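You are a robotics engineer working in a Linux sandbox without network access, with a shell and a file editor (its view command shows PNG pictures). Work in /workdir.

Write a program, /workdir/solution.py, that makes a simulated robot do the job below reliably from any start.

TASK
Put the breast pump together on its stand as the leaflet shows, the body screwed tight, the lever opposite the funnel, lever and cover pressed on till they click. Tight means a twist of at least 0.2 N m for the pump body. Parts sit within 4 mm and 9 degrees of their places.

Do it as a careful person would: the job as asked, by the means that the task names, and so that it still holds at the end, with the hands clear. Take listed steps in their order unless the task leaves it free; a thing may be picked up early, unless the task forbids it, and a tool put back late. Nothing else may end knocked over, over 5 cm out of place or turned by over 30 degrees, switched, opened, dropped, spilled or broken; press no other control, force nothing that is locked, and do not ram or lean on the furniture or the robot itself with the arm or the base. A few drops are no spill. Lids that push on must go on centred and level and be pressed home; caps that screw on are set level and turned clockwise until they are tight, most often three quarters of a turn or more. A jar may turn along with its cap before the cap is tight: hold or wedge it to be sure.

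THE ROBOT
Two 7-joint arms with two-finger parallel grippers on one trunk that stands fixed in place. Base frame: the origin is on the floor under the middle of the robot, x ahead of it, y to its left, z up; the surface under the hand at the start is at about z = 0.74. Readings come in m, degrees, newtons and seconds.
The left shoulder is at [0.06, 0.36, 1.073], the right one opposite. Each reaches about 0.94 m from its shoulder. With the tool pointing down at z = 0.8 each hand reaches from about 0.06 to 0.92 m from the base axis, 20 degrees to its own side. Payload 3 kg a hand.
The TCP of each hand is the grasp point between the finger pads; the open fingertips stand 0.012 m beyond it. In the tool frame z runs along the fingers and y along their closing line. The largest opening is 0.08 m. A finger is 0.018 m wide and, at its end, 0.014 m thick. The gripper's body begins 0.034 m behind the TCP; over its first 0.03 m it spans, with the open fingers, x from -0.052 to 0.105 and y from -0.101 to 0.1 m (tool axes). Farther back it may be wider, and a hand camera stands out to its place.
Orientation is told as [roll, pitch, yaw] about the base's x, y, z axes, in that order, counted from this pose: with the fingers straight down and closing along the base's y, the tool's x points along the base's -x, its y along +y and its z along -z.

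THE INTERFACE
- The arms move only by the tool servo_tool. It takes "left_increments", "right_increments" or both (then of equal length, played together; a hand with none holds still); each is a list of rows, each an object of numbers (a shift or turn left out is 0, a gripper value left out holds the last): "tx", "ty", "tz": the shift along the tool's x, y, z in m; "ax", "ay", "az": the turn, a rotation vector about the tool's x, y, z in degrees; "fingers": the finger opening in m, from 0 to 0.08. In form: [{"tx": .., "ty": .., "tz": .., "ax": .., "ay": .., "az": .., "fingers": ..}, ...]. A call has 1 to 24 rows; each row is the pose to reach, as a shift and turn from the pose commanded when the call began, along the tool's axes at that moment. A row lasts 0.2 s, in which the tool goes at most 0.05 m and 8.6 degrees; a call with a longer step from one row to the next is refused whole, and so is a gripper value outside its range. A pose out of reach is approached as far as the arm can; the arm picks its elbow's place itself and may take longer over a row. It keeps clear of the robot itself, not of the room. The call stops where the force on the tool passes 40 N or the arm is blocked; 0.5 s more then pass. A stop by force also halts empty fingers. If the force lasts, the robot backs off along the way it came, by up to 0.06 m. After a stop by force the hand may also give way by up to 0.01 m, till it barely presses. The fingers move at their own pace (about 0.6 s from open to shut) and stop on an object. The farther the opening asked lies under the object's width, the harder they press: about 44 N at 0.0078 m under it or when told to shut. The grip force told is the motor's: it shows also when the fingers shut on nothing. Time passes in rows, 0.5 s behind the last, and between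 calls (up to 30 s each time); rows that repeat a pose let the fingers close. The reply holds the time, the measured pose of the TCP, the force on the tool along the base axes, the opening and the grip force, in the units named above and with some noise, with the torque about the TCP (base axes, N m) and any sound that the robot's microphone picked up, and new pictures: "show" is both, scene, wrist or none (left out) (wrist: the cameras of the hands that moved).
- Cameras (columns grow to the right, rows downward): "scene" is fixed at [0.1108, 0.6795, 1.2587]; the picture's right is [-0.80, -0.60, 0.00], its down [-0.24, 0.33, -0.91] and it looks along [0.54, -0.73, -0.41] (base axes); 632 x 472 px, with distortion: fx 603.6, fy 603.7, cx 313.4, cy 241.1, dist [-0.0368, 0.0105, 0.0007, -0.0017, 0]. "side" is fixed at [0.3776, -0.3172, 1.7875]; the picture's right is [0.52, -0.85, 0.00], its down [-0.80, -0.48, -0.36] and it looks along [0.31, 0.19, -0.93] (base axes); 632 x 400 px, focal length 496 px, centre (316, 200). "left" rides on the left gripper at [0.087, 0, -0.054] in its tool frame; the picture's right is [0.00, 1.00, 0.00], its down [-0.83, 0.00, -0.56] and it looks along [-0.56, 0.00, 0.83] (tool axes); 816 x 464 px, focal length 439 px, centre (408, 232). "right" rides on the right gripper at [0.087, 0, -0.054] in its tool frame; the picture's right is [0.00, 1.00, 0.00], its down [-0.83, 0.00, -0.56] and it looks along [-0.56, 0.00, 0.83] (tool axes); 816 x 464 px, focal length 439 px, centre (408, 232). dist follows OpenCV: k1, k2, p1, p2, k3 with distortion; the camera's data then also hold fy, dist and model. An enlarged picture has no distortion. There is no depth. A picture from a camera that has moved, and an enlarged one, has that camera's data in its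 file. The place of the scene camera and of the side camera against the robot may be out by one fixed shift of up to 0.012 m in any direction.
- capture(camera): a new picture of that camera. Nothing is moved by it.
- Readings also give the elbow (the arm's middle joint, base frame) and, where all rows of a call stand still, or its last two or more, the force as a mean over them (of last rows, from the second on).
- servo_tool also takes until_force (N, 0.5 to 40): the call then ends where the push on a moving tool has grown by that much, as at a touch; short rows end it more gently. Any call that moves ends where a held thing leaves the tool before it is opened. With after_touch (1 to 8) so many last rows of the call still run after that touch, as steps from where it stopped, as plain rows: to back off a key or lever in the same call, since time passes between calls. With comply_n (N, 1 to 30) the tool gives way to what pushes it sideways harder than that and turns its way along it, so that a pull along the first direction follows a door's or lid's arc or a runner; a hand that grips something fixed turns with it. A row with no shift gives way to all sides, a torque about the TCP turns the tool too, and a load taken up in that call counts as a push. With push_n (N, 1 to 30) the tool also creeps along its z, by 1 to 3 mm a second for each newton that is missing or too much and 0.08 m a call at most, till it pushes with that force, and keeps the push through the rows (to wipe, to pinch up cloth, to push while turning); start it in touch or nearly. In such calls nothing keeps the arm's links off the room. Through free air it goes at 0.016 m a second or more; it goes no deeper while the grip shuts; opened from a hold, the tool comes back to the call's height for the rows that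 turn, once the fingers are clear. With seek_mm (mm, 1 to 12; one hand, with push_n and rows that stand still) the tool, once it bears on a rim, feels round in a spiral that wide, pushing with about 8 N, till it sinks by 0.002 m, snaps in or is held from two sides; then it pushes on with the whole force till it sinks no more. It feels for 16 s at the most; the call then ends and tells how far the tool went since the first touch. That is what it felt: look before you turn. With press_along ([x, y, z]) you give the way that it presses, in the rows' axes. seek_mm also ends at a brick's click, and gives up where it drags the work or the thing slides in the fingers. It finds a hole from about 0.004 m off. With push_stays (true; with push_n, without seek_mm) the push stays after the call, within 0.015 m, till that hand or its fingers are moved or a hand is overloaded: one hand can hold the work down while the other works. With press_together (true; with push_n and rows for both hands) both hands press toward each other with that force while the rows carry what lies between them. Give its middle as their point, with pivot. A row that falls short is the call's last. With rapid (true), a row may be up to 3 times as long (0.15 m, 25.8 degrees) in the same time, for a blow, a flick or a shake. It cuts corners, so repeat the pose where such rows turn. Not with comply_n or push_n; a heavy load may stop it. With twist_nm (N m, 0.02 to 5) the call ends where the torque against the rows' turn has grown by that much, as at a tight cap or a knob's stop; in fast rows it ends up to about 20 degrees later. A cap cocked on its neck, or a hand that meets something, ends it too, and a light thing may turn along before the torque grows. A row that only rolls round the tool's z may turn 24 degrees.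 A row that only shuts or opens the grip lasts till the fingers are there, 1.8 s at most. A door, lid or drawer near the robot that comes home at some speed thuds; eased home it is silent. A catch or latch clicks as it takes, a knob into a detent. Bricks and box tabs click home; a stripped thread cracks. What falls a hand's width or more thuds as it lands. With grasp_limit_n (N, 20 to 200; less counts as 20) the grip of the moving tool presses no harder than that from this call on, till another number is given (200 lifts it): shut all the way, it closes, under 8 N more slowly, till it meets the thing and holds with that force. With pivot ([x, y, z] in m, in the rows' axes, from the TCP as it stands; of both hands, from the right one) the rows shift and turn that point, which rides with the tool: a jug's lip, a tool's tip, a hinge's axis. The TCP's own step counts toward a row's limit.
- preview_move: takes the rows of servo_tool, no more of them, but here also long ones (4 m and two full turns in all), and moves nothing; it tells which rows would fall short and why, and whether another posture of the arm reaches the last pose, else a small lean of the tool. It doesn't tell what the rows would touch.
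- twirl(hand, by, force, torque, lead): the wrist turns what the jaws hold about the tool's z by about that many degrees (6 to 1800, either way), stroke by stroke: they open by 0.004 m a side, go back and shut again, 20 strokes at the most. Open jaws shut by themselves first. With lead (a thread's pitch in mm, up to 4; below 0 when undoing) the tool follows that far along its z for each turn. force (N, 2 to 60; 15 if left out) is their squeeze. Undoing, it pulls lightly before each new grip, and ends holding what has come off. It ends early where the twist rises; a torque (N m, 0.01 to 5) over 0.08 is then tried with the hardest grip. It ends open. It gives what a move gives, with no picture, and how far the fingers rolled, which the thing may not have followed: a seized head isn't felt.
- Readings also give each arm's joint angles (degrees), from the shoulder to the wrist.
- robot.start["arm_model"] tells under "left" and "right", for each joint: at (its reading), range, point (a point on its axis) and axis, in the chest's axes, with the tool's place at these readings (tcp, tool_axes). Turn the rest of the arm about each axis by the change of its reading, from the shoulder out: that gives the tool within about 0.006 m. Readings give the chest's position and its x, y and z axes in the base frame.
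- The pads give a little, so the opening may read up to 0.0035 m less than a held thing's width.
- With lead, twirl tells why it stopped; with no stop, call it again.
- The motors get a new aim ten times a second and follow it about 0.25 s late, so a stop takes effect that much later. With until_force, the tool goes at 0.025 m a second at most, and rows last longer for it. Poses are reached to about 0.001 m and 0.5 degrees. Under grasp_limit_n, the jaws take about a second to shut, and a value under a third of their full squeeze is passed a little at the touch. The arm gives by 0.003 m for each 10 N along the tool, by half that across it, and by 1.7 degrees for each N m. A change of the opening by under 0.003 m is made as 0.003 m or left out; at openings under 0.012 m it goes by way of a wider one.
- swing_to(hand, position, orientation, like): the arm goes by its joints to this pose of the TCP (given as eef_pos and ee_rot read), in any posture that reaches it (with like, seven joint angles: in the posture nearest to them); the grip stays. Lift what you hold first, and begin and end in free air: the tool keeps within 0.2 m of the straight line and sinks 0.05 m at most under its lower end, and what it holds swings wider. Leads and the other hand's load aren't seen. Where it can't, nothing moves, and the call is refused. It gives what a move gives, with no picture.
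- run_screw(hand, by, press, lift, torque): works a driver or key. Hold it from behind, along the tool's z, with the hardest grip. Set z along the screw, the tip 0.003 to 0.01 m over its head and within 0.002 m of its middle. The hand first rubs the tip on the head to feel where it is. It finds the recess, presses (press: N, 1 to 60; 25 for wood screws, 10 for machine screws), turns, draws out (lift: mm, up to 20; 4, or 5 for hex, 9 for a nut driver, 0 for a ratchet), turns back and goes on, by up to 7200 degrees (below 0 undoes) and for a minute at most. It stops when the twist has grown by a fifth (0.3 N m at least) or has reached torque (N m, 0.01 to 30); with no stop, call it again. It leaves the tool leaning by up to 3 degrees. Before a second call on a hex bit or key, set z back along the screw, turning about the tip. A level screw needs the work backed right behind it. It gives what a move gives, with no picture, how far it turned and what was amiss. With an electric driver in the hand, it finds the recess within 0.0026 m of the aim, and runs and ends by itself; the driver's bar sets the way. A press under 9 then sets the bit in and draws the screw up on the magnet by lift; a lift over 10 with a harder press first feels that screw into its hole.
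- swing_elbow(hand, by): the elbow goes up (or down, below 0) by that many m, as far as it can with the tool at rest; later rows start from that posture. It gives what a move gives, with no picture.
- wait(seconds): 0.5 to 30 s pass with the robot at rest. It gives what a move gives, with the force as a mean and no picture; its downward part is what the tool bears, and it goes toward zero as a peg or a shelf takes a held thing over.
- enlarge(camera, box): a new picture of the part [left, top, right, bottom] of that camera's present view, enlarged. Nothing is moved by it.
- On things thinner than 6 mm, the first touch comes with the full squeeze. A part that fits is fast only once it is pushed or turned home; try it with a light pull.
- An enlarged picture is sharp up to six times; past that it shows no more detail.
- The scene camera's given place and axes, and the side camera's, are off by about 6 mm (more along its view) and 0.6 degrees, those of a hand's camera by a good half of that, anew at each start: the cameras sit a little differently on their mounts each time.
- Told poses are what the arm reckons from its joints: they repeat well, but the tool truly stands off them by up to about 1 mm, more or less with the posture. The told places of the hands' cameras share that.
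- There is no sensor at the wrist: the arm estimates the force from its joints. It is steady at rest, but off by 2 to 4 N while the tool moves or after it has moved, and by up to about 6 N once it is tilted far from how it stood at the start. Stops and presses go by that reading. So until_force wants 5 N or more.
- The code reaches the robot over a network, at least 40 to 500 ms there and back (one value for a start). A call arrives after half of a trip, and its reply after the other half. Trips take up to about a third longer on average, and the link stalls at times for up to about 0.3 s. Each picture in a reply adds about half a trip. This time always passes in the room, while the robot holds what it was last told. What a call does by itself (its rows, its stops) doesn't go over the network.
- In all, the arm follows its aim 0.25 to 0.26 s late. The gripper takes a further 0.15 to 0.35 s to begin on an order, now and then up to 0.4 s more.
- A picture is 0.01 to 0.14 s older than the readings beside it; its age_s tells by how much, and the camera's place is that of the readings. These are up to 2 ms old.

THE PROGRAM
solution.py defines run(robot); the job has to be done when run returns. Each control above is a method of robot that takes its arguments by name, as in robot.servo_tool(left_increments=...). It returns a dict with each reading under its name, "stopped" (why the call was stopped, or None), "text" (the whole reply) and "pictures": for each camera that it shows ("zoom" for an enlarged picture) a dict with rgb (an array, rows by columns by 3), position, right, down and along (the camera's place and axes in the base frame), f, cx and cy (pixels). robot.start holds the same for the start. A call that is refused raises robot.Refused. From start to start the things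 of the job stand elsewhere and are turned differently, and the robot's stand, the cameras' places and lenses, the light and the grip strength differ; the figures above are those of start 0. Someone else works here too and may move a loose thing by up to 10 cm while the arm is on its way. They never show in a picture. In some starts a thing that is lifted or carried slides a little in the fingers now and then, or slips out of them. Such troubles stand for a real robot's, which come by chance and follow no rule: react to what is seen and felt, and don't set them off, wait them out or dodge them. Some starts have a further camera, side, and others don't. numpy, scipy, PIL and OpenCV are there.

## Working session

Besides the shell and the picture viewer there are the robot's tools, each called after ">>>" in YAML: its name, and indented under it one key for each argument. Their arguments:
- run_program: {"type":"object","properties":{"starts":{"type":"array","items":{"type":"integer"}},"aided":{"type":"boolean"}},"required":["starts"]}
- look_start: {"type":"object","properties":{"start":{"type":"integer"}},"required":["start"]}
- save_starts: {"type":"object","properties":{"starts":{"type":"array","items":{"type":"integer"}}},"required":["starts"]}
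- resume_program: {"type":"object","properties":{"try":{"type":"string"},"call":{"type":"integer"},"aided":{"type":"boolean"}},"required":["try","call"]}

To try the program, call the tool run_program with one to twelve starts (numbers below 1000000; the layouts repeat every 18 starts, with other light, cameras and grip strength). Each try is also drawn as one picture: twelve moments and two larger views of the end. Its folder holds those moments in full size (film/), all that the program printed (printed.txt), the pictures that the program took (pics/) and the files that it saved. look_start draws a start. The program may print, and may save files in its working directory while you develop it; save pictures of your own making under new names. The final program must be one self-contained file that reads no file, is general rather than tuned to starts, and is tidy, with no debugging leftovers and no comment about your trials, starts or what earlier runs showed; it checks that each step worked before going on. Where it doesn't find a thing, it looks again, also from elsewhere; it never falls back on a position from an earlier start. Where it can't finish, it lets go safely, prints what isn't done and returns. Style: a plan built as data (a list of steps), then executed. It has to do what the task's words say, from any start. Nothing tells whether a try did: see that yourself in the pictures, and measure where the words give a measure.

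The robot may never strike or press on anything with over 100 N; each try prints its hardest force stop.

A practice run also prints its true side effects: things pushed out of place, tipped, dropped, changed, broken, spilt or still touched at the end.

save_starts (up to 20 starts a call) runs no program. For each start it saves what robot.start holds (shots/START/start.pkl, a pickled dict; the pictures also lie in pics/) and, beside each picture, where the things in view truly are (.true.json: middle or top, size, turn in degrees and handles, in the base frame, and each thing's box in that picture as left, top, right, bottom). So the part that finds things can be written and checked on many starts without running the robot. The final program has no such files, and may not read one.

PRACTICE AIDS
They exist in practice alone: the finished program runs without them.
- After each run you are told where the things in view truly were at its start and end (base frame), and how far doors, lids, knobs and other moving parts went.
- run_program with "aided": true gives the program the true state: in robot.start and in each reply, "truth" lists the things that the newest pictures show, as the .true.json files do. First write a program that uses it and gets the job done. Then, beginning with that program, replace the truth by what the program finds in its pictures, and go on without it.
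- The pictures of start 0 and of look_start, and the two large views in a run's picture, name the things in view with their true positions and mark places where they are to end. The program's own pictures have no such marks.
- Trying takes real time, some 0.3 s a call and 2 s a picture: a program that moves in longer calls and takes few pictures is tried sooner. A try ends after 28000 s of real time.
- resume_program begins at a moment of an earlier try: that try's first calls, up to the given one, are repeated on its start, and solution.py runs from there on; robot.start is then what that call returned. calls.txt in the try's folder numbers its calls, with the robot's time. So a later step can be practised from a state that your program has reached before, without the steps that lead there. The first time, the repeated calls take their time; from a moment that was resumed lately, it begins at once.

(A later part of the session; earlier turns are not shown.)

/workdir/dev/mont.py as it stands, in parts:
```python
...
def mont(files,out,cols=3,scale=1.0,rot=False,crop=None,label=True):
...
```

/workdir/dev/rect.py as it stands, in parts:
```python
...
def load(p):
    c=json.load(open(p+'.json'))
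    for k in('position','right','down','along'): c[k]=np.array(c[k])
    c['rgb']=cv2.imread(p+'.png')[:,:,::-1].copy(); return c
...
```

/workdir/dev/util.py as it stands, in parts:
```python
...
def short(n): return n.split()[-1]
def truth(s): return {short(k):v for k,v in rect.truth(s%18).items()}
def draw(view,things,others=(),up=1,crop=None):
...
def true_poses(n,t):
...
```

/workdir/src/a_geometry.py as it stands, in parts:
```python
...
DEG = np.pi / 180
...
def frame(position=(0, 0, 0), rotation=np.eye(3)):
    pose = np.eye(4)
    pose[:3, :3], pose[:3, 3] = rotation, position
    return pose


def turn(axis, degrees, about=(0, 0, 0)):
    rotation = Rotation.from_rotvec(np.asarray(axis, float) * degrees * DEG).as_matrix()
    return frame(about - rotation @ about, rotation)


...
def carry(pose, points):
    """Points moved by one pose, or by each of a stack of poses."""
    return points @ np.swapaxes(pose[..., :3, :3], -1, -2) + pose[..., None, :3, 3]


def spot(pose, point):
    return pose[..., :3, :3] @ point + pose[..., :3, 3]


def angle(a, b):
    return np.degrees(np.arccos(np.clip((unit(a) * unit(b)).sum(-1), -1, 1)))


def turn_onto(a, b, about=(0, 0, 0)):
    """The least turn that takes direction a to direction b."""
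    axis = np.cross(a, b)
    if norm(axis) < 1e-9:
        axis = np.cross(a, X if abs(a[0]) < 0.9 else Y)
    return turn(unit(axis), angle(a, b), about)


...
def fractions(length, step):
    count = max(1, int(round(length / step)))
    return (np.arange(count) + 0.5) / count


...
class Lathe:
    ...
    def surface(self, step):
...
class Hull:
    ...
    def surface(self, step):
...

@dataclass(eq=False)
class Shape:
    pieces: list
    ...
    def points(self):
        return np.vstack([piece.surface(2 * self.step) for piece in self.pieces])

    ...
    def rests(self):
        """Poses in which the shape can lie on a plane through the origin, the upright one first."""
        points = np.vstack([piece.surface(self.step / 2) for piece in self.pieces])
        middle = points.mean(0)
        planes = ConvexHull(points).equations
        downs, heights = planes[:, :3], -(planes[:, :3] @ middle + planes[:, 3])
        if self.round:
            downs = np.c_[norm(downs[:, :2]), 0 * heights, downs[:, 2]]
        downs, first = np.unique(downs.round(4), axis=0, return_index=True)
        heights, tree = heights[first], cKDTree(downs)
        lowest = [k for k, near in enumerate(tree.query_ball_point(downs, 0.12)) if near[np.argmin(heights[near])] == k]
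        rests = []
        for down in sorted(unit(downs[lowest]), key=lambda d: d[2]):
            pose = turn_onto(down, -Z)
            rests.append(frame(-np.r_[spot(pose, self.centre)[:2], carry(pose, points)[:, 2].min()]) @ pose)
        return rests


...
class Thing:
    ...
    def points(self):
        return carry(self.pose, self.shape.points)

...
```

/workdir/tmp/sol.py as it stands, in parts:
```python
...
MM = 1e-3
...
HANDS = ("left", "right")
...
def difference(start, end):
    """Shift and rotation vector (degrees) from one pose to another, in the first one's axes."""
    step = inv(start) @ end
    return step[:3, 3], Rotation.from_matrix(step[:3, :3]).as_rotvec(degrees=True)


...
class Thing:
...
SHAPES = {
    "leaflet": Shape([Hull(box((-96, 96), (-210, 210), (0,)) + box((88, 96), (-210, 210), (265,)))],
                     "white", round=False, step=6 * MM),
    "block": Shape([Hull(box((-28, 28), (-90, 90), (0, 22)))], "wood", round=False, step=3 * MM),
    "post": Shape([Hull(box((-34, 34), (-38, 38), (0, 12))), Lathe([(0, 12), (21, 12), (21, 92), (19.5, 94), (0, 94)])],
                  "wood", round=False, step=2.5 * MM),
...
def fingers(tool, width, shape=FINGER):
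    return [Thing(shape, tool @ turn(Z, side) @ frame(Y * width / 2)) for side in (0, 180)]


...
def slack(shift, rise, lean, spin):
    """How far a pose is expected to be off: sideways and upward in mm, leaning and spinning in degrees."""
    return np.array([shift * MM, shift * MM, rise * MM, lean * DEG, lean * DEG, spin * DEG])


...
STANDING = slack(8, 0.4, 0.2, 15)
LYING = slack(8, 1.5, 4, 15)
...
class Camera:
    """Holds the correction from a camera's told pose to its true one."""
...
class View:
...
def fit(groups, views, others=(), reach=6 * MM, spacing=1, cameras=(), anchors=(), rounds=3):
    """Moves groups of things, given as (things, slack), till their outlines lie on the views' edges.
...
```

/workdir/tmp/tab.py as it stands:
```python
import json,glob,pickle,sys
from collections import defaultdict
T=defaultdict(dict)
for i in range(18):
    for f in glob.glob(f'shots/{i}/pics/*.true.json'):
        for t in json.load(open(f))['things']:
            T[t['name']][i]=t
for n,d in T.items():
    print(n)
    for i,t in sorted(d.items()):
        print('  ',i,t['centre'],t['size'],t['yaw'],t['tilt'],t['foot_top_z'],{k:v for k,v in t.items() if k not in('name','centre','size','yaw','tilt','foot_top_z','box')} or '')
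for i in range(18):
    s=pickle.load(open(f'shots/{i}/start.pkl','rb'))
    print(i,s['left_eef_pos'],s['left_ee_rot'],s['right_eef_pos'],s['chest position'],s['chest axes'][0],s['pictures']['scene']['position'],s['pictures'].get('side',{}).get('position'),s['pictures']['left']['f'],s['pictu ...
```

```bash
cd /workdir && cat dev/util.py dev/base0.py dev/t1.py dev/mont.py dev/collect.py; python3 tmp/tab.py | head -40
```

```text
import sys,glob,pickle,types,json,time
sys.path.insert(0,'/workdir/dev')
from mont import mont
import rect
def source(pat='[a-y]_*.py'): return ''.join(open(f).read() for f in sorted(glob.glob('/workdir/src/'+pat)))
open('/workdir/tmp/sol.py','w').write(source()); sys.path.insert(0,'/workdir/tmp')
import sol
from sol import *
np.set_printoptions(precision=2,suppress=True,linewidth=200)
def short(n): return n.split()[-1]
def truth(s): return {short(k):v for k,v in rect.truth(s%18).items()}
def draw(view,things,others=(),up=1,crop=None):
    im=cv2.resize(np.ascontiguousarray(view.picture['rgb']),None,fx=up,fy=up,interpolation=cv2.INTER_CUBIC)
    P=[]
    for t in things:
        tr=Trace(t,view,list(things)+list(others),2*MM)
        if not len(tr.local): continue
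        for p,s in zip(tr.pixels,tr.support()):
            q=((p+.5)*up-.5).round().astype(int); im[q[1]:q[1]+2,q[0]:q[0]+2]=(0,255,0) if s>.4 else (255,0,0);P.append(q)
    if crop and P:
        c=(np.min(P,0)+np.max(P,0))/2; h=max(np.ptp(P,axis=0).max()*1.15,40)
        im=cv2.resize(cv2.getRectSubPix(im,(int(h),int(h)),tuple(map(float,c))),(crop,crop),interpolation=cv2.INTER_AREA if h>crop else cv2.INTER_CUBIC)
    return im
def true_poses(n,t):
    sh=SHAPES[n]; c=np.array(t['centre'])
    if t['tilt']<3:
        yaw=t['yaw']+(180 if n=='body' else 90)
        T=turn(Z,yaw); p=c-spot(T,sh.centre); p[2]=t['foot_top_z'][0]; return [frame(p)@T]
    out=[]
    for r in sh.rests:
        if abs(angle(r[:3,2],Z)-t['tilt'])<8:
            for flip in ((180,) if n=='body' else (0,180)):
                T=turn(Z,t['yaw']+flip-bearing(r[:3,0]))@r; out.append(frame([c[0],c[1],TABLE])@T)
    return out
import numpy as np, pickle
from scipy.spatial.transform import Rotation as Rot
R0=np.diag([-1.,1,-1])
def rpy(r): return Rot.from_euler('xyz',r,degrees=True).as_matrix()@R0
def to_rpy(R): return Rot.from_matrix(R@R0.T).as_euler('xyz',degrees=True)
def proj(c,P):
    d=np.asarray(P,float)-c['position']; z=d@c['along']
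    return np.stack([c['cx']+c['f']*(d@c['right'])/z,c['cy']+c['f']*(d@c['down'])/z],-1)
class B:
    def __init__(s,robot):
        s.r=robot; s.last=robot.start; s.cmd={h:s.pose(h) for h in('left','right')}; s.cams=dict(robot.start['pictures']); s.truth={t['name']:t for t in robot.start.get('truth',[])}
    def upd(s,r):
        if 'left_eef_pos' in r: s.last=r
        for k,v in r.get('pictures',{}).items(): s.cams[k]=v
        for t in r.get('truth',[]) or []: s.truth[t['name']]=t
        return r
    def pose(s,h): return np.array(s.last[h+'_eef_pos']),rpy(s.last[h+'_ee_rot'])
    def move(s,h,p,R,show='none',fingers=None,v=.04,w=8,**kw):
        for it in range(4):
            p0,Ra=s.cmd[h]
            d=Ra.T@(np.array(p)-p0); a=Rot.from_matrix(Ra.T@R).as_rotvec(degrees=True)
            n=max(1,int(np.ceil(max(np.linalg.norm(d)/v,np.linalg.norm(a)/w))))
            rows=[dict(zip(('tx','ty','tz','ax','ay','az'),map(float,np.r_[d,a]*i/n))) for i in range(1,min(n,24)+1)]
            if fingers is not None:
                for r in rows: r['fingers']=fingers
            r=s.upd(s.r.servo_tool(**{h+'_increments':rows},show=show if n<=24 else 'none',**kw))
            k=min(n,24)/n; s.cmd[h]=(p0+Ra@d*k,Ra@Rot.from_rotvec(a*k,degrees=True).as_matrix())
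            if r['stopped'] or 'push_n' in kw: s.cmd[h]=s.pose(h); break
            if n<=24: break
        return r
    def zoom(s,cam,P,size):
        c=s.cams[cam]; H,W=c['rgb'].shape[:2]
        u=proj(c,P); z=(np.array(P)-c['position'])@c['along']
        h=max(size*c['f']/z,H/6); w=h*W/H
        l=np.clip(u[0]-w/2,0,W-w);t=np.clip(u[1]-h/2,0,H-h)
        return s.upd(s.r.enlarge(camera=cam,box=[int(l),int(t),int(l+w),int(t+h)]))['pictures']['zoom']

def rep(b,h,tag):
    r=b.last; print(tag,r['clock'],r[h+'_eef_pos'],r[h+'_ee_rot'],'F',r[h+'_contact_force'],'T',r[h+'_ft_torque'],'w',r[h+'_grip_width'],r[h+'_grasp_force'],[l for l in r['text'].split('\n') if not l.startswith(('left_','right_','chest','clock','left j','right j','stops so'))] or '')
def tr(b,*names):
    b.upd(b.r.capture(camera='scene'))
    print('   ',[(n,b.truth[n]['centre'],b.truth[n]['yaw'],b.truth[n]['tilt']) for n in names])
from util import *
t0=time.time()
for n,s in SHAPES.items():
    if n in('leaflet','block','post'):continue
    print(n,len(s.points),np.ptp(s.points,axis=0)*1000,[(round(angle(r[:3,2],Z)),round(90-angle(r[:3,0],Z)),round(spot(r,s.centre)[2]*1000)) for r in s.rests],round(time.time()-t0,1))
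names=['stand','bottle','valve','diaphragm','stem','funnel','cushion','body','lever','cover']
ims=[]
for s,f,n in [(10,f'runs/003_start10/pics/{i+1:03d}_zoom',n) for i,n in enumerate(names)]+[(10,'runs/004_start10/pics/002_zoom','body'),(10,'runs/004_start10/pics/006_zoom','lever')]:
    best=None
    for T in true_poses(n,truth(s)[n]):
        v=View(rect.load(f),Camera(),play=FIXED); th=Thing(SHAPES[n],T); t0=time.time()
        r=fit([([th],slack(15,15,2,2))],[v],reach=20*MM,rounds=5)[th]
        if best is None or r[0]>best[0][0]: best=(r,th,v,T)
    r,th,v,T=best; print(n,r,(th.pose-T)[:3,3]*1000,round(time.time()-t0,2)); ims.append(draw(v,[th],up=2,crop=440))
mont(ims,'tmp/a.png',4)
import sys
from PIL import Image, ImageDraw
def mont(files,out,cols=3,scale=1.0,rot=False,crop=None,label=True):
    ims=[]
    for f in files:
        m=Image.open(f).convert('RGB') if isinstance(f,str) else Image.fromarray(f)
        if crop:
            w,h=m.size; m=m.crop(((w-crop)//2,0,(w+crop)//2,h))
        if rot: m=m.rotate(180)
        if scale!=1: m=m.resize((int(m.width*scale),int(m.height*scale)),Image.LANCZOS)
        if label and isinstance(f,str): ImageDraw.Draw(m).text((2,2),'/'.join(f.split('/')[-3::2]),fill=(255,255,0))
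        ims.append(m)
    w=max(m.width for m in ims);h=max(m.height for m in ims)
    M=Image.new('RGB',(w*min(cols,len(ims)),h*((len(ims)+cols-1)//cols)))
    for i,m in enumerate(ims): M.paste(m,(i%cols*w,i//cols*h))
    M.save(out)
if __name__=='__main__':
    mont(sys.argv[4:],sys.argv[1],int(sys.argv[2]),float(sys.argv[3]))
import numpy as np, pickle
from scipy.spatial.transform import Rotation as Rot
R0=np.diag([-1.,1,-1])
def rpy(r): return Rot.from_euler('xyz',r,degrees=True).as_matrix()@R0
def to_rpy(R): return Rot.from_matrix(R@R0.T).as_euler('xyz',degrees=True)
def proj(c,P):
    d=np.asarray(P,float)-c['position']; z=d@c['along']
    return np.stack([c['cx']+c['f']*(d@c['right'])/z,c['cy']+c['f']*(d@c['down'])/z],-1)
class B:
    def __init__(s,robot):
        s.r=robot; s.last=robot.start; s.cmd={h:s.pose(h) for h in('left','right')}; s.cams=dict(robot.start['pictures']); s.truth={t['name']:t for t in robot.start.get('truth',[])}
    def upd(s,r):
        if 'left_eef_pos' in r: s.last=r
        for k,v in r.get('pictures',{}).items(): s.cams[k]=v
        for t in r.get('truth',[]) or []: s.truth[t['name']]=t
        return r
    def pose(s,h): return np.array(s.last[h+'_eef_pos']),rpy(s.last[h+'_ee_rot'])
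    def move(s,h,p,R,show='none',fingers=None,v=.04,w=8,**kw):
        for it in range(4):
            p0,Ra=s.cmd[h]
            d=Ra.T@(np.array(p)-p0); a=Rot.from_matrix(Ra.T@R).as_rotvec(degrees=True)
            n=max(1,int(np.ceil(max(np.linalg.norm(d)/v,np.linalg.norm(a)/w))))
            rows=[dict(zip(('tx','ty','tz','ax','ay','az'),map(float,np.r_[d,a]*i/n))) for i in range(1,min(n,24)+1)]
            if fingers is not None:
                for r in rows: r['fingers']=fingers
            r=s.upd(s.r.servo_tool(**{h+'_increments':rows},show=show if n<=24 else 'none',**kw))
            k=min(n,24)/n; s.cmd[h]=(p0+Ra@d*k,Ra@Rot.from_rotvec(a*k,degrees=True).as_matrix())
            if r['stopped'] or 'push_n' in kw: s.cmd[h]=s.pose(h); break
            if n<=24: break
        return r
    def zoom(s,cam,P,size):
        c=s.cams[cam]; H,W=c['rgb'].shape[:2]
        u=proj(c,P); z=(np.array(P)-c['position'])@c['along']
        h=max(size*c['f']/z,H/6); w=h*W/H
        l=np.clip(u[0]-w/2,0,W-w);t=np.clip(u[1]-h/2,0,H-h)
        return s.upd(s.r.enlarge(camera=cam,box=[int(l),int(t),int(l+w),int(t+h)]))['pictures']['zoom']

def rep(b,h,tag):
    r=b.last; print(tag,r['clock'],r[h+'_eef_pos'],r[h+'_ee_rot'],'F',r[h+'_contact_force'],'T',r[h+'_ft_torque'],'w',r[h+'_grip_width'],r[h+'_grasp_force'],[l for l in r['text'].split('\n') if not l.startswith(('left_','right_','chest','clock','left j','right j','stops so'))] or '')
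def tr(b,*names):
    b.upd(b.r.capture(camera='scene'))
    print('   ',[(n,b.truth[n]['centre'],b.truth[n]['yaw'],b.truth[n]['tilt']) for n in names])
import time,os
def run(robot):
    b=B(robot); t0=time.time();Z=[]
    S=[((x,y,1.15,yaw,p),(x,-y,1.15,-yaw,p)) for x,y,yaw,p in[(.40,.26,0,4),(.64,.19,75,12),(.66,.26,-15,10),(.64,.5,-90,4)]]
    out=[{k:v for k,v in robot.start.items()}]
    for st in S:
        rows={};n=1;da={}
        for h,(x,y,z,yaw,pitch) in zip(('left','right'),st):
            R=rpy([0,pitch,yaw]);p0,Ra=b.cmd[h];d=Ra.T@(np.array([x,y,z])-p0); a=Rot.from_matrix(Ra.T@R).as_rotvec(degrees=True)
            n=max(n,int(np.ceil(max(np.linalg.norm(d)/.045,np.linalg.norm(a)/8))));da[h]=np.r_[d,a];b.cmd[h]=(np.array([x,y,z]),R)
        for h in da: rows[h+'_increments']=[dict(zip(('tx','ty','tz','ax','ay','az'),map(float,da[h]*min(1,i/n)))) for i in range(1,n+3)]
        out.append(b.upd(robot.servo_tool(**rows,show='wrist')))
        for h in('left','right'):
            for n,t in list(b.truth.items()):
                u=proj(b.cams[h],t['centre'])
                if n.split()[-1] not in('leaflet','block','post') and 30<u[0]<786 and 25<u[1]<(430 if 270<u[0]<540 else 330):
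                    Z.append((len(out)-1,h,n,b.zoom(h,t['centre'],max(t['size'])*1.3)))
        if 'reach' in b.last['text']: print(b.last['text'][-300:])
    out.append(robot.capture(camera='scene'))
    F=[(h,robot.enlarge(camera=h,box=bx)['pictures']['zoom']) for h in('left','right') for bx in([70,330,306,464],[510,330,746,464])]
    pickle.dump(out,open('survey.pkl','wb'))
    import cv2
    for z in Z+F: z[-1]['rgb']=cv2.imencode('.jpg',z[-1]['rgb'],[cv2.IMWRITE_JPEG_QUALITY,97,cv2.IMWRITE_JPEG_SAMPLING_FACTOR,cv2.IMWRITE_JPEG_SAMPLING_FACTOR_444])[1]
    pickle.dump((Z,F),open('zooms.pkl','wb'))
pump stand
   0 [0.569, -0.15, 0.763] [0.116, 0.116, 0.046] 167.0 0 [0.74, 0.786] 
   1 [0.657, 0.159, 0.763] [0.116, 0.116, 0.046] -88.0 0 [0.74, 0.786] 
   2 [0.492, 0.101, 0.763] [0.116, 0.116, 0.046] 111.0 0 [0.74, 0.786] 
   3 [0.714, 0.13, 0.763] [0.116, 0.116, 0.046] 4.0 0 [0.74, 0.786] 
   4 [0.7, 0.1, 0.763] [0.116, 0.116, 0.046] -90.0 0 [0.74, 0.786] 
   5 [0.651, 0.118, 0.763] [0.116, 0.116, 0.046] -178.0 0 [0.74, 0.786] 
   6 [0.729, 0.176, 0.763] [0.116, 0.116, 0.046] 59.0 0 [0.74, 0.786] 
   7 [0.59, 0.153, 0.763] [0.116, 0.116, 0.046] 79.0 0 [0.74, 0.786] 
   8 [0.485, 0.046, 0.763] [0.116, 0.116, 0.046] -122.0 0 [0.74, 0.786] 
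   9 [0.732, -0.067, 0.763] [0.116, 0.116, 0.046] 179.0 0 [0.74, 0.786] 
   10 [0.601, 0.091, 0.763] [0.116, 0.116, 0.046] -91.0 0 [0.74, 0.786] 
   11 [0.738, 0.095, 0.763] [0.116, 0.116, 0.046] 86.0 0 [0.74, 0.786] 
   12 [0.681, 0.136, 0.763] [0.116, 0.116, 0.046] 168.0 0 [0.74, 0.786] 
   13 [0.673, 0.064, 0.763] [0.116, 0.116, 0.046] -180.0 0 [0.74, 0.786] 
   14 [0.748, -0.083, 0.763] [0.116, 0.116, 0.046] 104.0 0 [0.74, 0.786] 
   15 [0.687, -0.054, 0.763] [0.116, 0.116, 0.046] -152.0 0 [0.74, 0.786] 
   16 [0.761, -0.072, 0.763] [0.116, 0.116, 0.046] 145.0 0 [0.74, 0.786] 
   17 [0.629, 0.116, 0.763] [0.116, 0.116, 0.046] 104.0 0 [0.74, 0.786] 
collecting bottle
   0 [0.724, 0.051, 0.787] [0.053, 0.053, 0.094] 54.0 0 [0.74, 0.834] 
   1 [0.507, 0.123, 0.787] [0.053, 0.053, 0.094] -21.0 0 [0.74, 0.834] 
   2 [0.644, 0.15, 0.787] [0.053, 0.053, 0.094] 149.0 0 [0.74, 0.834] 
   3 [0.75, -0.027, 0.787] [0.053, 0.053, 0.094] 36.0 0 [0.74, 0.834] 
   4 [0.804, -0.067, 0.787] [0.053, 0.053, 0.094] -112.0 0 [0.74, 0.834] 
   5 [0.637, -0.084, 0.787] [0.053, 0.053, 0.094] 168.0 0 [0.74, 0.834] 
   6 [0.546, 0.054, 0.787] [0.053, 0.053, 0.094] -53.0 0 [0.74, 0.834] 
   7 [0.454, 0.072, 0.787] [0.053, 0.053, 0.094] 113.0 0 [0.74, 0.834] 
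   8 [0.752, 0.029, 0.787] [0.053, 0.053, 0.094] 60.0 0 [0.74, 0.834] 
   9 [0.884, -0.283, 0.787] [0.053, 0.053, 0.094] -29.0 0 [0.74, 0.834] 
   10 [0.5, -0.166, 0.787] [0.053, 0.053, 0.094] -172.0 0 [0.74, 0.834] 
   11 [0.733, -0.019, 0.787] [0.053, 0.053, 0.094] 59.0 0 [0.74, 0.834] 
   12 [0.686, -0.02, 0.787] [0.053, 0.053, 0.094] -150.0 0 [0.74, 0.834] 
   13 [0.544, -0.076, 0.787] [0.053, 0.053, 0.094] 177.0 0 [0.74, 0.834] 
   14 [0.58, -0.013, 0.787] [0.053, 0.053, 0.094] -83.0 0 [0.74, 0.834] 
   15 [0.5, -0.259, 0.787] [0.053, 0.053, 0.094] 24.0 0 [0.74, 0.834] 
   16 [0.614, -0.285, 0.787] [0.053, 0.053, 0.094] 13.0 0 [0.74, 0.834] 
   17 [0.64, -0.012, 0.787] [0.053, 0.053, 0.094] 143.0 0 [0.74, 0.834] 
pump valve
   0 [0.85, -0.231, 0.752] [0.036, 0.036, 0.024] 178.0 0 [0.74, 0.764] Traceback (most recent call last):
  File "/workdir/tmp/tab.py", line 14, in <module>
    print(i,s['left_eef_pos'],s['left_ee_rot'],s['right_eef_pos'],s['chest position'],s['chest axes'][0],s['pictures']['scene']['position'],s['pictures'].get('side',{}).get('position'),s['pictures']['left']['f'],s['pictures']['right']['f'])
    ~~~~~^^^^^^^^^^^^^^^^^^^^^^^^^^^^^^^^^^^^^^^^^^^^^^^^^^^^^^^^^^^^^^^^^^^^^^^^^^^^^^^^^^^^^^^^^^^^^^^^^^^^^^^^^^^^^^^^^^^^^^^^^^^^^^^^^^^^^^^^^^^^^^^^^^^^^^^^^^^^^^^^^^^^^^^^^^^^^^^^^^^^^^^^^^^^^^^^^^^^^^^^^^^^^^^^^^^^^^^^^^^^^^^^^^^^^^^
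BrokenPipeError: [Errno 32] Broken pipe
```

```bash
cd /workdir && cat > dev/v1.py <<'E'
from util import *
s=int(sys.argv[1])
out=pickle.load(open(f'runs/009_start{s}/survey.pkl','rb'))
ims=[o['pictures'][h]['rgb'] for o in out[1:5] for h in HANDS]
mont(ims,'tmp/a.png',2,0.9)
Z_,F=pickle.load(open(f'runs/009_start{s}/zooms.pkl','rb'))
print([(z[0],z[1][0],short(z[2])) for z in Z_])
print({k:(v if k!='rgb' else v.shape) for k,v in Z_[0][3].items()})
print({k:(v if k!='rgb' else v.shape) for k,v in out[0]['pictures']['scene'].items()})
print(out[1]['text'])
print(out[0]['arm_model'])
E
rm -f tmp/a.png; python3 dev/v1.py 0; ls runs/002_start0/pics runs/003_start0/pics | head -60
```

```text
[(1, 'l', 'stand'), (1, 'l', 'diaphragm'), (1, 'l', 'funnel'), (1, 'l', 'cushion'), (1, 'l', 'cover'), (1, 'r', 'stand'), (1, 'r', 'valve'), (1, 'r', 'diaphragm'), (1, 'r', 'stem'), (1, 'r', 'cushion'), (1, 'r', 'body'), (1, 'r', 'lever'), (1, 'r', 'cover'), (2, 'l', 'funnel'), (2, 'l', 'cushion'), (2, 'l', 'cover'), (2, 'r', 'stand'), (2, 'r', 'valve'), (2, 'r', 'stem'), (2, 'r', 'body'), (2, 'r', 'lever'), (3, 'l', 'bottle'), (3, 'l', 'diaphragm'), (3, 'l', 'funnel'), (3, 'l', 'cushion'), (3, 'l', 'body'), (3, 'r', 'stand'), (3, 'r', 'bottle'), (3, 'r', 'valve'), (3, 'r', 'diaphragm'), (3, 'r', 'stem'), (3, 'r', 'cushion'), (3, 'r', 'body'), (3, 'r', 'lever'), (4, 'l', 'bottle'), (4, 'l', 'diaphragm'), (4, 'l', 'funnel'), (4, 'l', 'cushion'), (4, 'l', 'cover'), (4, 'r', 'stand'), (4, 'r', 'valve'), (4, 'r', 'diaphragm'), (4, 'r', 'stem'), (4, 'r', 'body'), (4, 'r', 'lever')]
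{'position': array([0.32, 0.26, 1.21]), 'right': array([0., 1., 0.]), 'down': array([ 0.86, -0.  ,  0.5 ]), 'along': array([ 0.5 , -0.  , -0.86]), 'f': 1565.6, 'cx': 1456.2, 'cy': 253.4, 'age_s': 0.019, 'rgb': (163100,)}
{'position': array([0.11, 0.68, 1.26]), 'right': array([-0.8, -0.6,  0. ]), 'down': array([-0.24,  0.33, -0.91]), 'along': array([ 0.54, -0.73, -0.41]), 'f': 603.6, 'cx': 313.4, 'cy': 241.1, 'fy': 603.7, 'dist': array([-0.04,  0.01,  0.  , -0.  ,  0.  ]), 'model': 'radial', 'age_s': 0.057, 'rgb': (472, 632, 3)}
clock: 2.2
left_eef_pos: [0.4003, 0.26, 1.1495]
left_ee_rot: [0.0, 4.2, -0.1]
left_contact_force: [-0.6, -0.8, 0.3]
left_mean force: [-1.17, 0.19, 0.44]
left_ft_torque: [-0.12, -0.09, 0.08]
left_grip_width: 0.0799
left_grasp_force: 0.0
left_joint angles: [15.0, -34.5, 0.6, 139.3, 1.5, 79.3, 15.1]
left_elbow: [-0.048, 0.3882, 1.38]
right_eef_pos: [0.3994, -0.2601, 1.15]
right_ee_rot: [0.2, 4.0, -0.2]
right_contact_force: [0.6, -1.7, -1.1]
right_mean force: [0.12, -1.45, -0.28]
right_ft_torque: [0.3, 0.02, -0.04]
right_grip_width: 0.0799
right_grasp_force: 0.1
right_joint angles: [6.4, -35.1, 7.5, 139.4, 5.4, 79.5, 11.4]
right_elbow: [-0.0558, -0.362, 1.378]
left joints allow a turn about the tool's z of: [290.0, -170.0]
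right joints allow a turn about the tool's z of: [170.0, -290.0]
chest position: [-0.0001, 0.0, 1.0729]
chest axes: [[1.0, 0.0001, -0.0001], [-0.0001, 1.0, 0.0], [0.0001, 0.0, 1.0]]
{'left': {'at': [18.11, 6.35, 5.08, 117.87, -0.68, 55.79, 23.55], 'range': [[-164.0, 164.0], [-99.0, 99.0], [-164.0, 164.0], [6.0, 174.0], [-164.0, 164.0], [-33.0, 179.0], [-209.0, 119.0]], 'point': [[0.06, 0.36, 0.0], [0.06, 0.36, 0.0], [0.0932, 0.3491, 0.3141], [0.1686, 0.3168, 0.305], [0.5027, 0.1724, 0.1574], [0.5027, 0.1724, 0.1574], [0.5834, 0.1372, 0.0504]], 'axis': [[0.0, 0.0, -1.0], [0.3109, 0.9505, 0.0], [-0.1051, 0.0344, -0.9939], [0.3932, 0.9194, -0.0098], [-0.7583, 0.3303, 0.562], [0.3994, 0.9168, 0.0001], [-0.0003, 0.0001, 1.0]], 'slides': [False, False, False, False, False, False, False], 'tcp': [0.5834, 0.1372, -0.0496], 'tool_axes': [[-1.0, -0.0001, -0.0003], [-0.0001, 1.0, -0.0001], [0.0003, -0.0001, -1.0]]}, 'right': {'at': [0.18, -9.6, 0.49, 139.5, 0.1, 50.1, 0.6], 'range': [[-164.0, 164.0], [-99.0, 99.0], [-164.0, 164.0], [6.0, 174.0], [-164.0, 164.0], [-33.0, 179.0], [-209.0, 119.0]], 'point': [[0.06, -0.36, 0.0], [0.06, -0.36, 0.0], [0.0073, -0.3602, 0.3116], [0.0886, -0.3592, 0.3253], [0.4361, -0.3554, 0.1423], [0.4361, -0.3554, 0.1423], [0.5241, -0.3545, 0.0353]], 'axis': [[0.0, 0.0, 1.0], [-0.0032, 1.0, 0.0], [-0.1668, -0.0005, 0.986], [-0.0116, 0.9999, -0.0014], [0.7671, 0.008, -0.6415], [-0.0105, 0.9999, -0.0001], [0.0, -0.0001, -1.0]], 'slides': [False, False, False, False, False, False, False], 'tcp': [0.5241, -0.3545, -0.0647], 'tool_axes': [[-1.0, -0.0001, 0.0], [-0.0001, 1.0, -0.0001], [0.0, -0.0001, -1.0]]}}
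runs/002_start0/pics:
000_left.json
000_left.png
000_right.json
000_right.png
000_scene.json
000_scene.png
000_side.json
000_side.png
001_left.json
001_left.png
001_scene.json
001_scene.png
002_zoom.json
002_zoom.png
003_zoom.json
003_zoom.png
004_zoom.json
004_zoom.png
005_zoom.json
005_zoom.png
006_zoom.json
006_zoom.png
007_zoom.json
007_zoom.png

runs/003_start0/pics:
000_left.json
000_left.png
000_right.json
000_right.png
000_scene.json
000_scene.png
000_side.json
000_side.png
001_zoom.json
001_zoom.png
002_zoom.json
002_zoom.png
003_zoom.json
003_zoom.png
004_zoom.json
004_zoom.png
005_zoom.json
005_zoom.png
006_zoom.json
006_zoom.png
007_zoom.json
007_zoom.png
008_zoom.json
008_zoom.png
009_zoom.json
009_zoom.png
010_zoom.json
010_zoom.png
011_zoom.json
011_zoom.png
012_zoom.json
012_zoom.png
013_left.json
```

View /workdir/tmp/a.png

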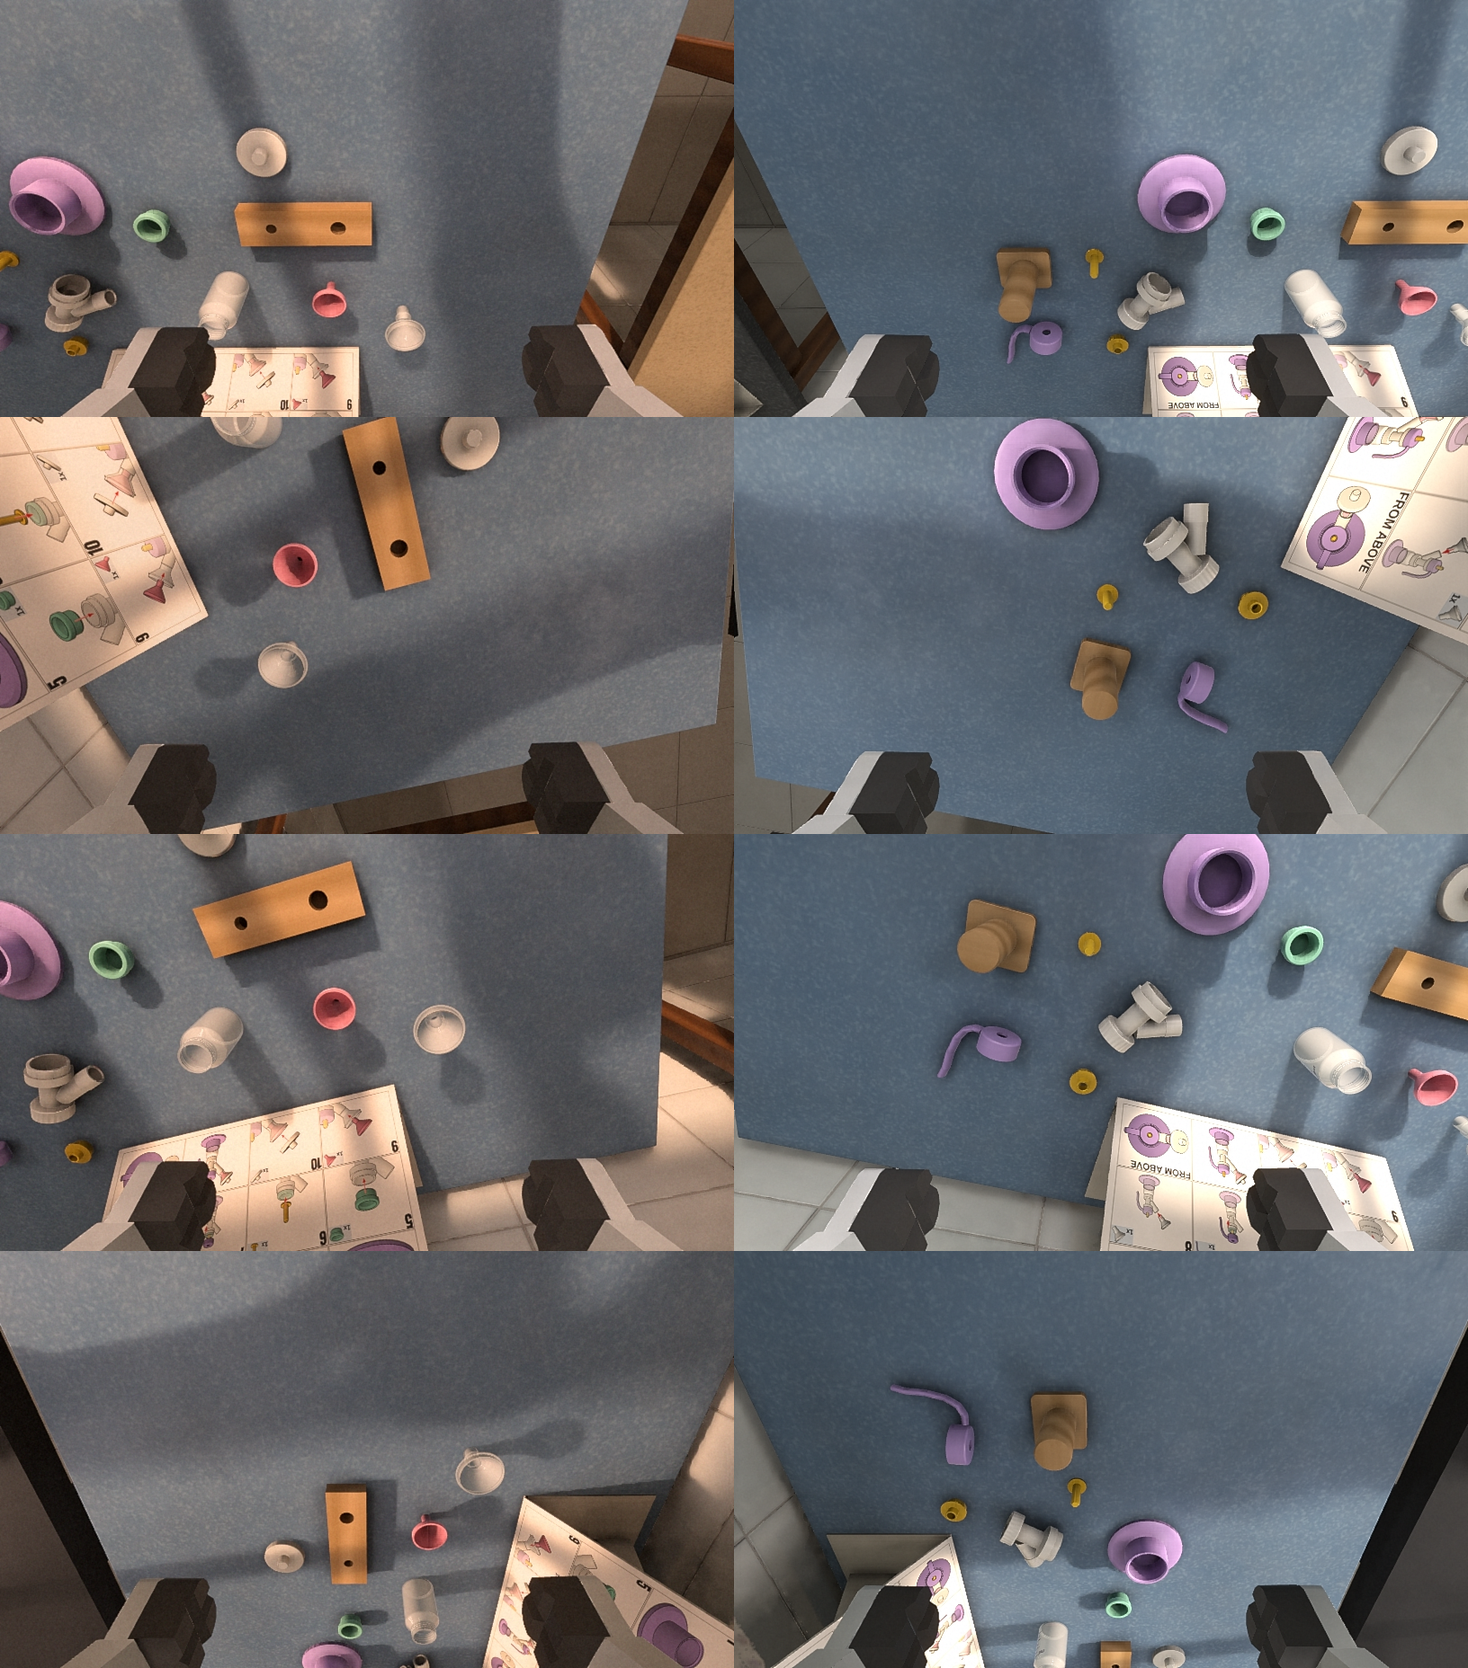

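```bash
cd /workdir && python3 - <<'E'
import re
s=open('src/a_geometry.py').read()
a=s.index('        points = np.vstack([piece.surface(self.step / 2)')
b=s.index('@dataclass(eq=False)\nclass Thing')
s=s[:a]+'''        points = np.vstack([piece.surface(self.step / 2) for piece in self.pieces])
        corners = points[ConvexHull(points).vertices] - points.mean(0)
        downs = np.array([spot(turn(Z, 360 * share) @ turn(Y, slope), -Z) for slope in range(0, 181, 3)
                          for share in fractions(0 if self.round else 120 * np.sin(slope * DEG), 1)])
        heights = (downs @ corners.T).max(1)
        rests = []
        for k, near in enumerate(cKDTree(downs).query_ball_point(downs, 0.13 if self.round else 0.4)):
            if near[np.argmin(heights[near])] == k:
                pose = turn_onto(downs[k], -Z)
                rests.append(frame(-np.r_[spot(pose, self.centre)[:2], carry(pose, points)[:, 2].min()]) @ pose)
        return rests


'''+s[b:]
open('src/a_geometry.py','w').write(s)
E
cat > dev/t2.py <<'E'
from util import *
t0=time.time()
for n,s in SHAPES.items():
    if n in('leaflet','block','post'):continue
    print(n,len(s.points),np.ptp(s.points,axis=0)*1000,[(round(angle(r[:3,2],Z)),round(90-angle(r[:3,0],Z)),round(spot(r,s.centre)[2]*1000)) for r in s.rests],round(time.time()-t0,1))
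for s in (0,1,2,3):
  for n,t in truth(s).items():
    if s==0 or n in('body','lever'): print(n,{k:v for k,v in t.items() if k not in('name','box')})
E
python3 dev/t2.py
```

```text
stand 1109 [115.92 115.96  45.  ] [(0, 0, 22), (123, -57, 39), (180, 0, 23)] 0.0
bottle 1345 [52.85 53.   94.  ] [(0, 0, 47), (90, -90, 26), (180, 0, 47)] 0.0
valve 596 [35.88 36.   24.  ] [(0, 0, 12), (75, -75, 17), (135, -45, 14), (180, 0, 12)] 0.0
body 1988 [85.94 49.96 80.  ] [(0, 0, 40), (90, -13, 21), (90, -13, 21), (180, 0, 40)] 0.3
diaphragm 607 [42.62 42.8  24.  ] [(0, 0, 12), (75, -75, 20), (180, 0, 12)] 0.3
stem 363 [26.63 26.63 46.  ] [(0, 0, 23), (99, -81, 10), (180, 0, 23)] 0.3
lever 1045 [92.05 50.84 96.22] [(42, -37, 13), (42, -37, 13), (90, 17, 20), (90, 16, 20), (180, 0, 48)] 0.5
funnel 1038 [59.53 59.57 59.  ] [(0, 0, 30), (69, -69, 20), (180, 0, 30)] 0.5
cushion 604 [48.43 48.6  44.  ] [(0, 0, 22), (66, -66, 15), (180, 0, 22)] 0.5
cover 767 [61.94 61.97 24.  ] [(0, 0, 12), (150, -30, 14), (180, 0, 12)] 0.6
stand {'centre': [0.569, -0.15, 0.763], 'size': [0.116, 0.116, 0.046], 'yaw': 167.0, 'tilt': 0, 'foot_top_z': [0.74, 0.786]}
bottle {'centre': [0.724, 0.051, 0.787], 'size': [0.053, 0.053, 0.094], 'yaw': 54.0, 'tilt': 0, 'foot_top_z': [0.74, 0.834]}
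valve {'centre': [0.85, -0.231, 0.752], 'size': [0.036, 0.036, 0.024], 'yaw': 178.0, 'tilt': 0, 'foot_top_z': [0.74, 0.764]}
diaphragm {'centre': [0.608, -0.032, 0.752], 'size': [0.043, 0.043, 0.024], 'yaw': 180.0, 'tilt': 0, 'foot_top_z': [0.74, 0.764]}
stem {'centre': [0.672, -0.267, 0.763], 'size': [0.027, 0.027, 0.046], 'yaw': -177.0, 'tilt': 0, 'foot_top_z': [0.74, 0.786]}
funnel {'centre': [0.781, 0.315, 0.769], 'size': [0.06, 0.06, 0.059], 'yaw': -69.0, 'tilt': 0, 'foot_top_z': [0.74, 0.799]}
cushion {'centre': [0.728, 0.203, 0.762], 'size': [0.049, 0.049, 0.044], 'yaw': 60.0, 'tilt': 0, 'foot_top_z': [0.74, 0.784]}
body {'centre': [0.748, -0.177, 0.76], 'size': [0.086, 0.05, 0.08], 'yaw': -119.0, 'tilt': 89, 'foot_top_z': [0.725, 0.795]}
lever {'centre': [0.849, -0.37, 0.761], 'size': [0.092, 0.051, 0.096], 'yaw': -96.0, 'tilt': 93, 'foot_top_z': [0.719, 0.803]}
cover {'centre': [0.508, 0.128, 0.752], 'size': [0.062, 0.062, 0.024], 'yaw': -120.0, 'tilt': 0, 'foot_top_z': [0.74, 0.764]}
block {'centre': [0.61, 0.175, 0.751], 'size': [0.18, 0.056, 0.022], 'yaw': -90.0, 'tilt': 0, 'foot_top_z': [0.74, 0.762]}
post {'centre': [0.69, -0.37, 0.787], 'size': [0.076, 0.068, 0.094], 'yaw': -90.0, 'tilt': 0, 'foot_top_z': [0.74, 0.834]}
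leaflet {'centre': [0.962, 0.033, 0.873], 'size': [0.42, 0.193, 0.265], 'yaw': -90.0, 'tilt': 0, 'foot_top_z': [0.74, 1.005]}
body {'centre': [0.782, -0.023, 0.76], 'size': [0.086, 0.05, 0.08], 'yaw': -94.0, 'tilt': 89, 'foot_top_z': [0.725, 0.795]}
lever {'centre': [0.711, -0.214, 0.764], 'size': [0.092, 0.051, 0.096], 'yaw': 139.0, 'tilt': 91, 'foot_top_z': [0.733, 0.795]}
body {'centre': [0.504, 0.385, 0.76], 'size': [0.086, 0.05, 0.08], 'yaw': -93.0, 'tilt': 89, 'foot_top_z': [0.725, 0.795]}
lever {'centre': [0.729, -0.025, 0.761], 'size': [0.092, 0.051, 0.096], 'yaw': 77.0, 'tilt': 93, 'foot_top_z': [0.719, 0.803]}
body {'centre': [0.784, 0.286, 0.76], 'size': [0.086, 0.05, 0.08], 'yaw': 146.0, 'tilt': 89, 'foot_top_z': [0.725, 0.795]}
lever {'centre': [0.759, -0.154, 0.761], 'size': [0.092, 0.051, 0.096], 'yaw': 80.0, 'tilt': 93, 'foot_top_z': [0.72, 0.802]}
```

```bash
cd /workdir && cat >> dev/util.py <<'E'
def tool_of(r,h): return frame(r[h+'_eef_pos'],Rotation.from_euler('xyz',r[h+'_ee_rot'],degrees=True).as_matrix()@np.diag([-1.,1,-1]))
def load9(s):
    out=pickle.load(open(f'runs/009_start{s}/survey.pkl','rb'));Zs,F=pickle.load(open(f'runs/009_start{s}/zooms.pkl','rb'))
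    for z in Zs+F: z[-1]['rgb']=cv2.imdecode(z[-1]['rgb'],1)
    return out,Zs,F
E
cat > dev/t3.py <<'E'
from util import *
def bundle(s,verbose=True):
    out,Zs,F=load9(s); T=truth(s); cams={h:Camera() for h in HANDS}
    blk=lambda k,h: fingers(tool_of(out[k],h),.08)
    wide=[View(out[k]['pictures'][h],cams[h],blk(k,h)) for k in range(1,5) for h in HANDS]
    th={}
    t0=time.time()
    for n,t in T.items():
        if n in('body','lever'): continue
        th[n]=Thing(SHAPES[n],true_poses(n,t)[0])
    r=fit([([t],STANDING) for n,t in th.items() if n!='leaflet'],wide,[th['leaflet']],reach=14*MM,spacing=2,cameras=list(cams.values()),rounds=4)
    for n in('body','lever'):
        best=[]
        for P in true_poses(n,T[n]):
            t=Thing(SHAPES[n],P); best.append((fit([([t],LYING)],wide,list(th.values()),reach=10*MM,spacing=2)[t][0],t))
        th[n]=max(best,key=lambda b:b[0])[1]
    def show():
        if not verbose: return
        print(s,round(time.time()-t0,1),[np.r_[difference(np.eye(4),c.mount)[0]*1000,difference(np.eye(4),c.mount)[1]] for c in cams.values()])
        E=np.array([t.centre-T[n]['centre'] for n,t in th.items() if n!='leaflet'])*1000; print('   err',E.mean(0),E.std(0))
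    show()
    zv=[(short(n),View(p,cams[h],blk(k,h))) for k,h,n,p in Zs]
    for n,v in zv: v.play=slack(.25,.25,.02,.02)
    r=fit([([t],LYING if n in('body','lever') else STANDING) for n,t in th.items() if n not in('leaflet','block','post')],[v for n,v in zv],list(th.values()),reach=3*MM,cameras=list(cams.values()),rounds=3)
    show()
    if verbose: print({n:round(float(r[t][0]),2) for n,t in th.items() if t in r}, np.std([difference(np.eye(4),v.nudge)[0]*1000 for n,v in zv],0))
    return th,zv,wide,cams,out,F
if __name__=='__main__':
    D={s:bundle(s) for s in(0,2,6,9,13,16)}
    pickle.dump({s:({n:t.pose for n,t in d[0].items()},{h:c.mount for h,c in d[3].items()},[v.nudge for n,v in d[1]]) for s,d in D.items()},open('tmp/bundle.pkl','wb'))
E
sed -i 's/D={s:bundle(s) for s in(0,2,6,9,13,16)}/D={}\n    for s in(0,2,6,9,13,16):\n        D[s]=bundle(s)\n        for n,v in D[s][1]: v.__dict__.pop("tones",None)/' dev/t3.py; time python3 dev/t3.py
```

```text
0 1.8 [array([ 0.01, -0.33,  3.78, -0.19, -0.03,  0.3 ]), array([ 1.6 , -1.1 ,  2.9 , -0.24,  0.1 ,  0.05])]
   err [0.34 0.09 0.12] [0.38 0.34 0.37]
0 3.0 [array([-0.28,  0.05,  2.78, -0.17,  0.02,  0.33]), array([ 1.81, -0.07,  2.26, -0.15,  0.07,  0.02])]
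   err [0.37 0.07 0.18] [0.44 0.35 0.48]
{'stand': 0.6, 'bottle': 0.63, 'valve': 0.59, 'diaphragm': 0.64, 'stem': 0.64, 'funnel': 0.44, 'cushion': 0.22, 'cover': 0.79, 'body': 0.65, 'lever': 0.42} [0.09 0.12 0.05]
2 1.2 [array([ 1.2 ,  1.23, -5.27,  0.15,  0.01,  0.43]), array([-0.91,  1.46,  2.53, -0.09, -0.03, -0.37])]
   err [1.18 0.41 0.02] [0.58 0.37 0.39]
2 2.3 [array([ 0.19,  1.78, -6.6 ,  0.19,  0.14,  0.43]), array([-0.84,  1.13,  2.37, -0.13, -0.04, -0.35])]
   err [1.31 0.41 0.09] [0.74 0.45 0.39]
{'stand': 0.59, 'bottle': 0.62, 'valve': 0.46, 'diaphragm': 0.49, 'stem': 0.7, 'funnel': 0.35, 'cushion': 0.27, 'cover': 0.76, 'body': 0.61, 'lever': 0.57} [0.13 0.12 0.06]Traceback (most recent call last):
  File "/workdir/dev/t3.py", line 31, in <module>
    D[s]=bundle(s)
         ~~~~~~^^^
  File "/workdir/dev/t3.py", line 11, in bundle
    r=fit([([t],STANDING) for n,t in th.items() if n!='leaflet'],wide,[th['leaflet']],reach=14*MM,spacing=2,cameras=list(cams.values()),rounds=4)
                                                                       ~~^^^^^^^^^^^
KeyError: 'leaflet'

real	0m6.093s
user	0m6.161s
sys	0m0.352s
```

```bash
cd /workdir && sed -i "s/\[th\['leaflet'\]\]/list(th.values())/" dev/t3.py && python3 dev/t3.py | tail -20 && cat >> dev/util.py <<'E'
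def loadb(s):
    P,M,N=pickle.load(open('tmp/bundle.pkl','rb'))[s]
    out,Zs,F=load9(s); cams={h:Camera(M[h]) for h in HANDS}
    th={n:Thing(SHAPES[n],p) for n,p in P.items()}
    zv=[(short(n),View(p,cams[h],fingers(tool_of(out[k],h),.08))) for k,h,n,p in Zs]
    for (n,v),g in zip(zv,N): v.nudge=g
    wide=[View(out[k]['pictures'][h],cams[h],fingers(tool_of(out[k],h),.08)) for k in range(1,5) for h in HANDS]
    return th,zv,wide,cams,out,F
E
cat > dev/v2.py <<'E'
from util import *
ims=[]
th,zv,*_=loadb(int(sys.argv[1]))
for name in sys.argv[2:]:
    ims+=[draw(v,[th[n]],up=2,crop=380) for n,v in zv if n==name][:4]
mont(ims,'tmp/a.png',4)
E
rm tmp/a.png; python3 dev/v2.py 0 cushion funnel lever body
```

```text
6 1.1 [array([ 0.64,  1.08, -6.85,  0.02,  0.28, -0.13]), array([-0.35, -0.85, -3.74,  0.13, -0.45, -0.01])]
   err [ 0.78 -1.54 -0.02] [0.62 0.7  0.39]
6 2.4 [array([ 0.87,  1.17, -7.51,  0.02,  0.24, -0.15]), array([-0.44, -0.78, -3.86,  0.12, -0.47, -0.02])]
   err [ 0.96 -1.71  0.02] [0.56 0.62 0.59]
{'stand': 0.58, 'bottle': 0.5, 'valve': 0.57, 'diaphragm': 0.68, 'stem': 0.62, 'funnel': 0.55, 'cushion': 0.69, 'cover': 0.74, 'body': 0.59, 'lever': 0.53} [0.11 0.11 0.06]
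9 1.2 [array([ 3.01,  1.7 ,  2.97,  0.04,  0.11, -0.24]), array([ 0.45, -1.32,  2.34,  0.1 , -0.18, -0.01])]
   err [ 0.85 -0.04 -0.02] [0.83 0.37 0.59]
9 2.4 [array([ 2.28,  1.79,  1.7 ,  0.02,  0.21, -0.23]), array([ 1.18, -0.61,  1.47,  0.11, -0.28, -0.08])]
   err [ 0.83 -0.07  0.14] [0.7  0.32 0.61]
{'stand': 0.57, 'bottle': 0.58, 'valve': 0.57, 'diaphragm': 0.15, 'stem': 0.61, 'funnel': 0.2, 'cushion': 0.71, 'cover': 0.74, 'body': 0.62, 'lever': 0.49} [0.09 0.08 0.05]
13 1.2 [array([-1.13,  4.69,  1.97,  0.22,  0.2 ,  0.36]), array([-7.04,  2.01, -1.92,  0.11, -0.14,  0.02])]
   err [-0.53 -1.31  0.05] [0.54 0.7  0.39]
13 2.1 [array([-1.29,  5.92,  1.62,  0.38,  0.17,  0.38]), array([-7.39,  2.29, -2.2 ,  0.15, -0.15, -0.04])]
   err [-0.79 -1.9   0.  ] [0.57 0.93 0.58]
{'stand': 0.6, 'bottle': 0.66, 'valve': 0.68, 'diaphragm': 0.81, 'stem': 0.68, 'funnel': 0.28, 'cushion': 0.76, 'cover': 0.79, 'body': 0.61, 'lever': 0.56} [0.23 0.21 0.11]
16 1.1 [array([ 1.5 , -3.  ,  7.13, -0.1 , -0.24,  0.28]), array([-1.82,  1.49, -1.66,  0.09,  0.13,  0.22])]
   err [-0.08 -0.17 -0.  ] [0.41 0.79 0.52]
16 2.1 [array([ 1.32, -2.91,  6.46, -0.08, -0.23,  0.27]), array([-1.48,  1.95, -1.81,  0.13,  0.1 ,  0.16])]
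   err [-0.2  -0.33  0.01] [0.36 0.75 0.47]
{'stand': 0.57, 'bottle': 0.66, 'valve': 0.6, 'diaphragm': 0.78, 'stem': 0.69, 'funnel': 0.53, 'cushion': 0.11, 'cover': 0.73, 'body': 0.63, 'lever': 0.56} [0.1  0.08 0.07]
```

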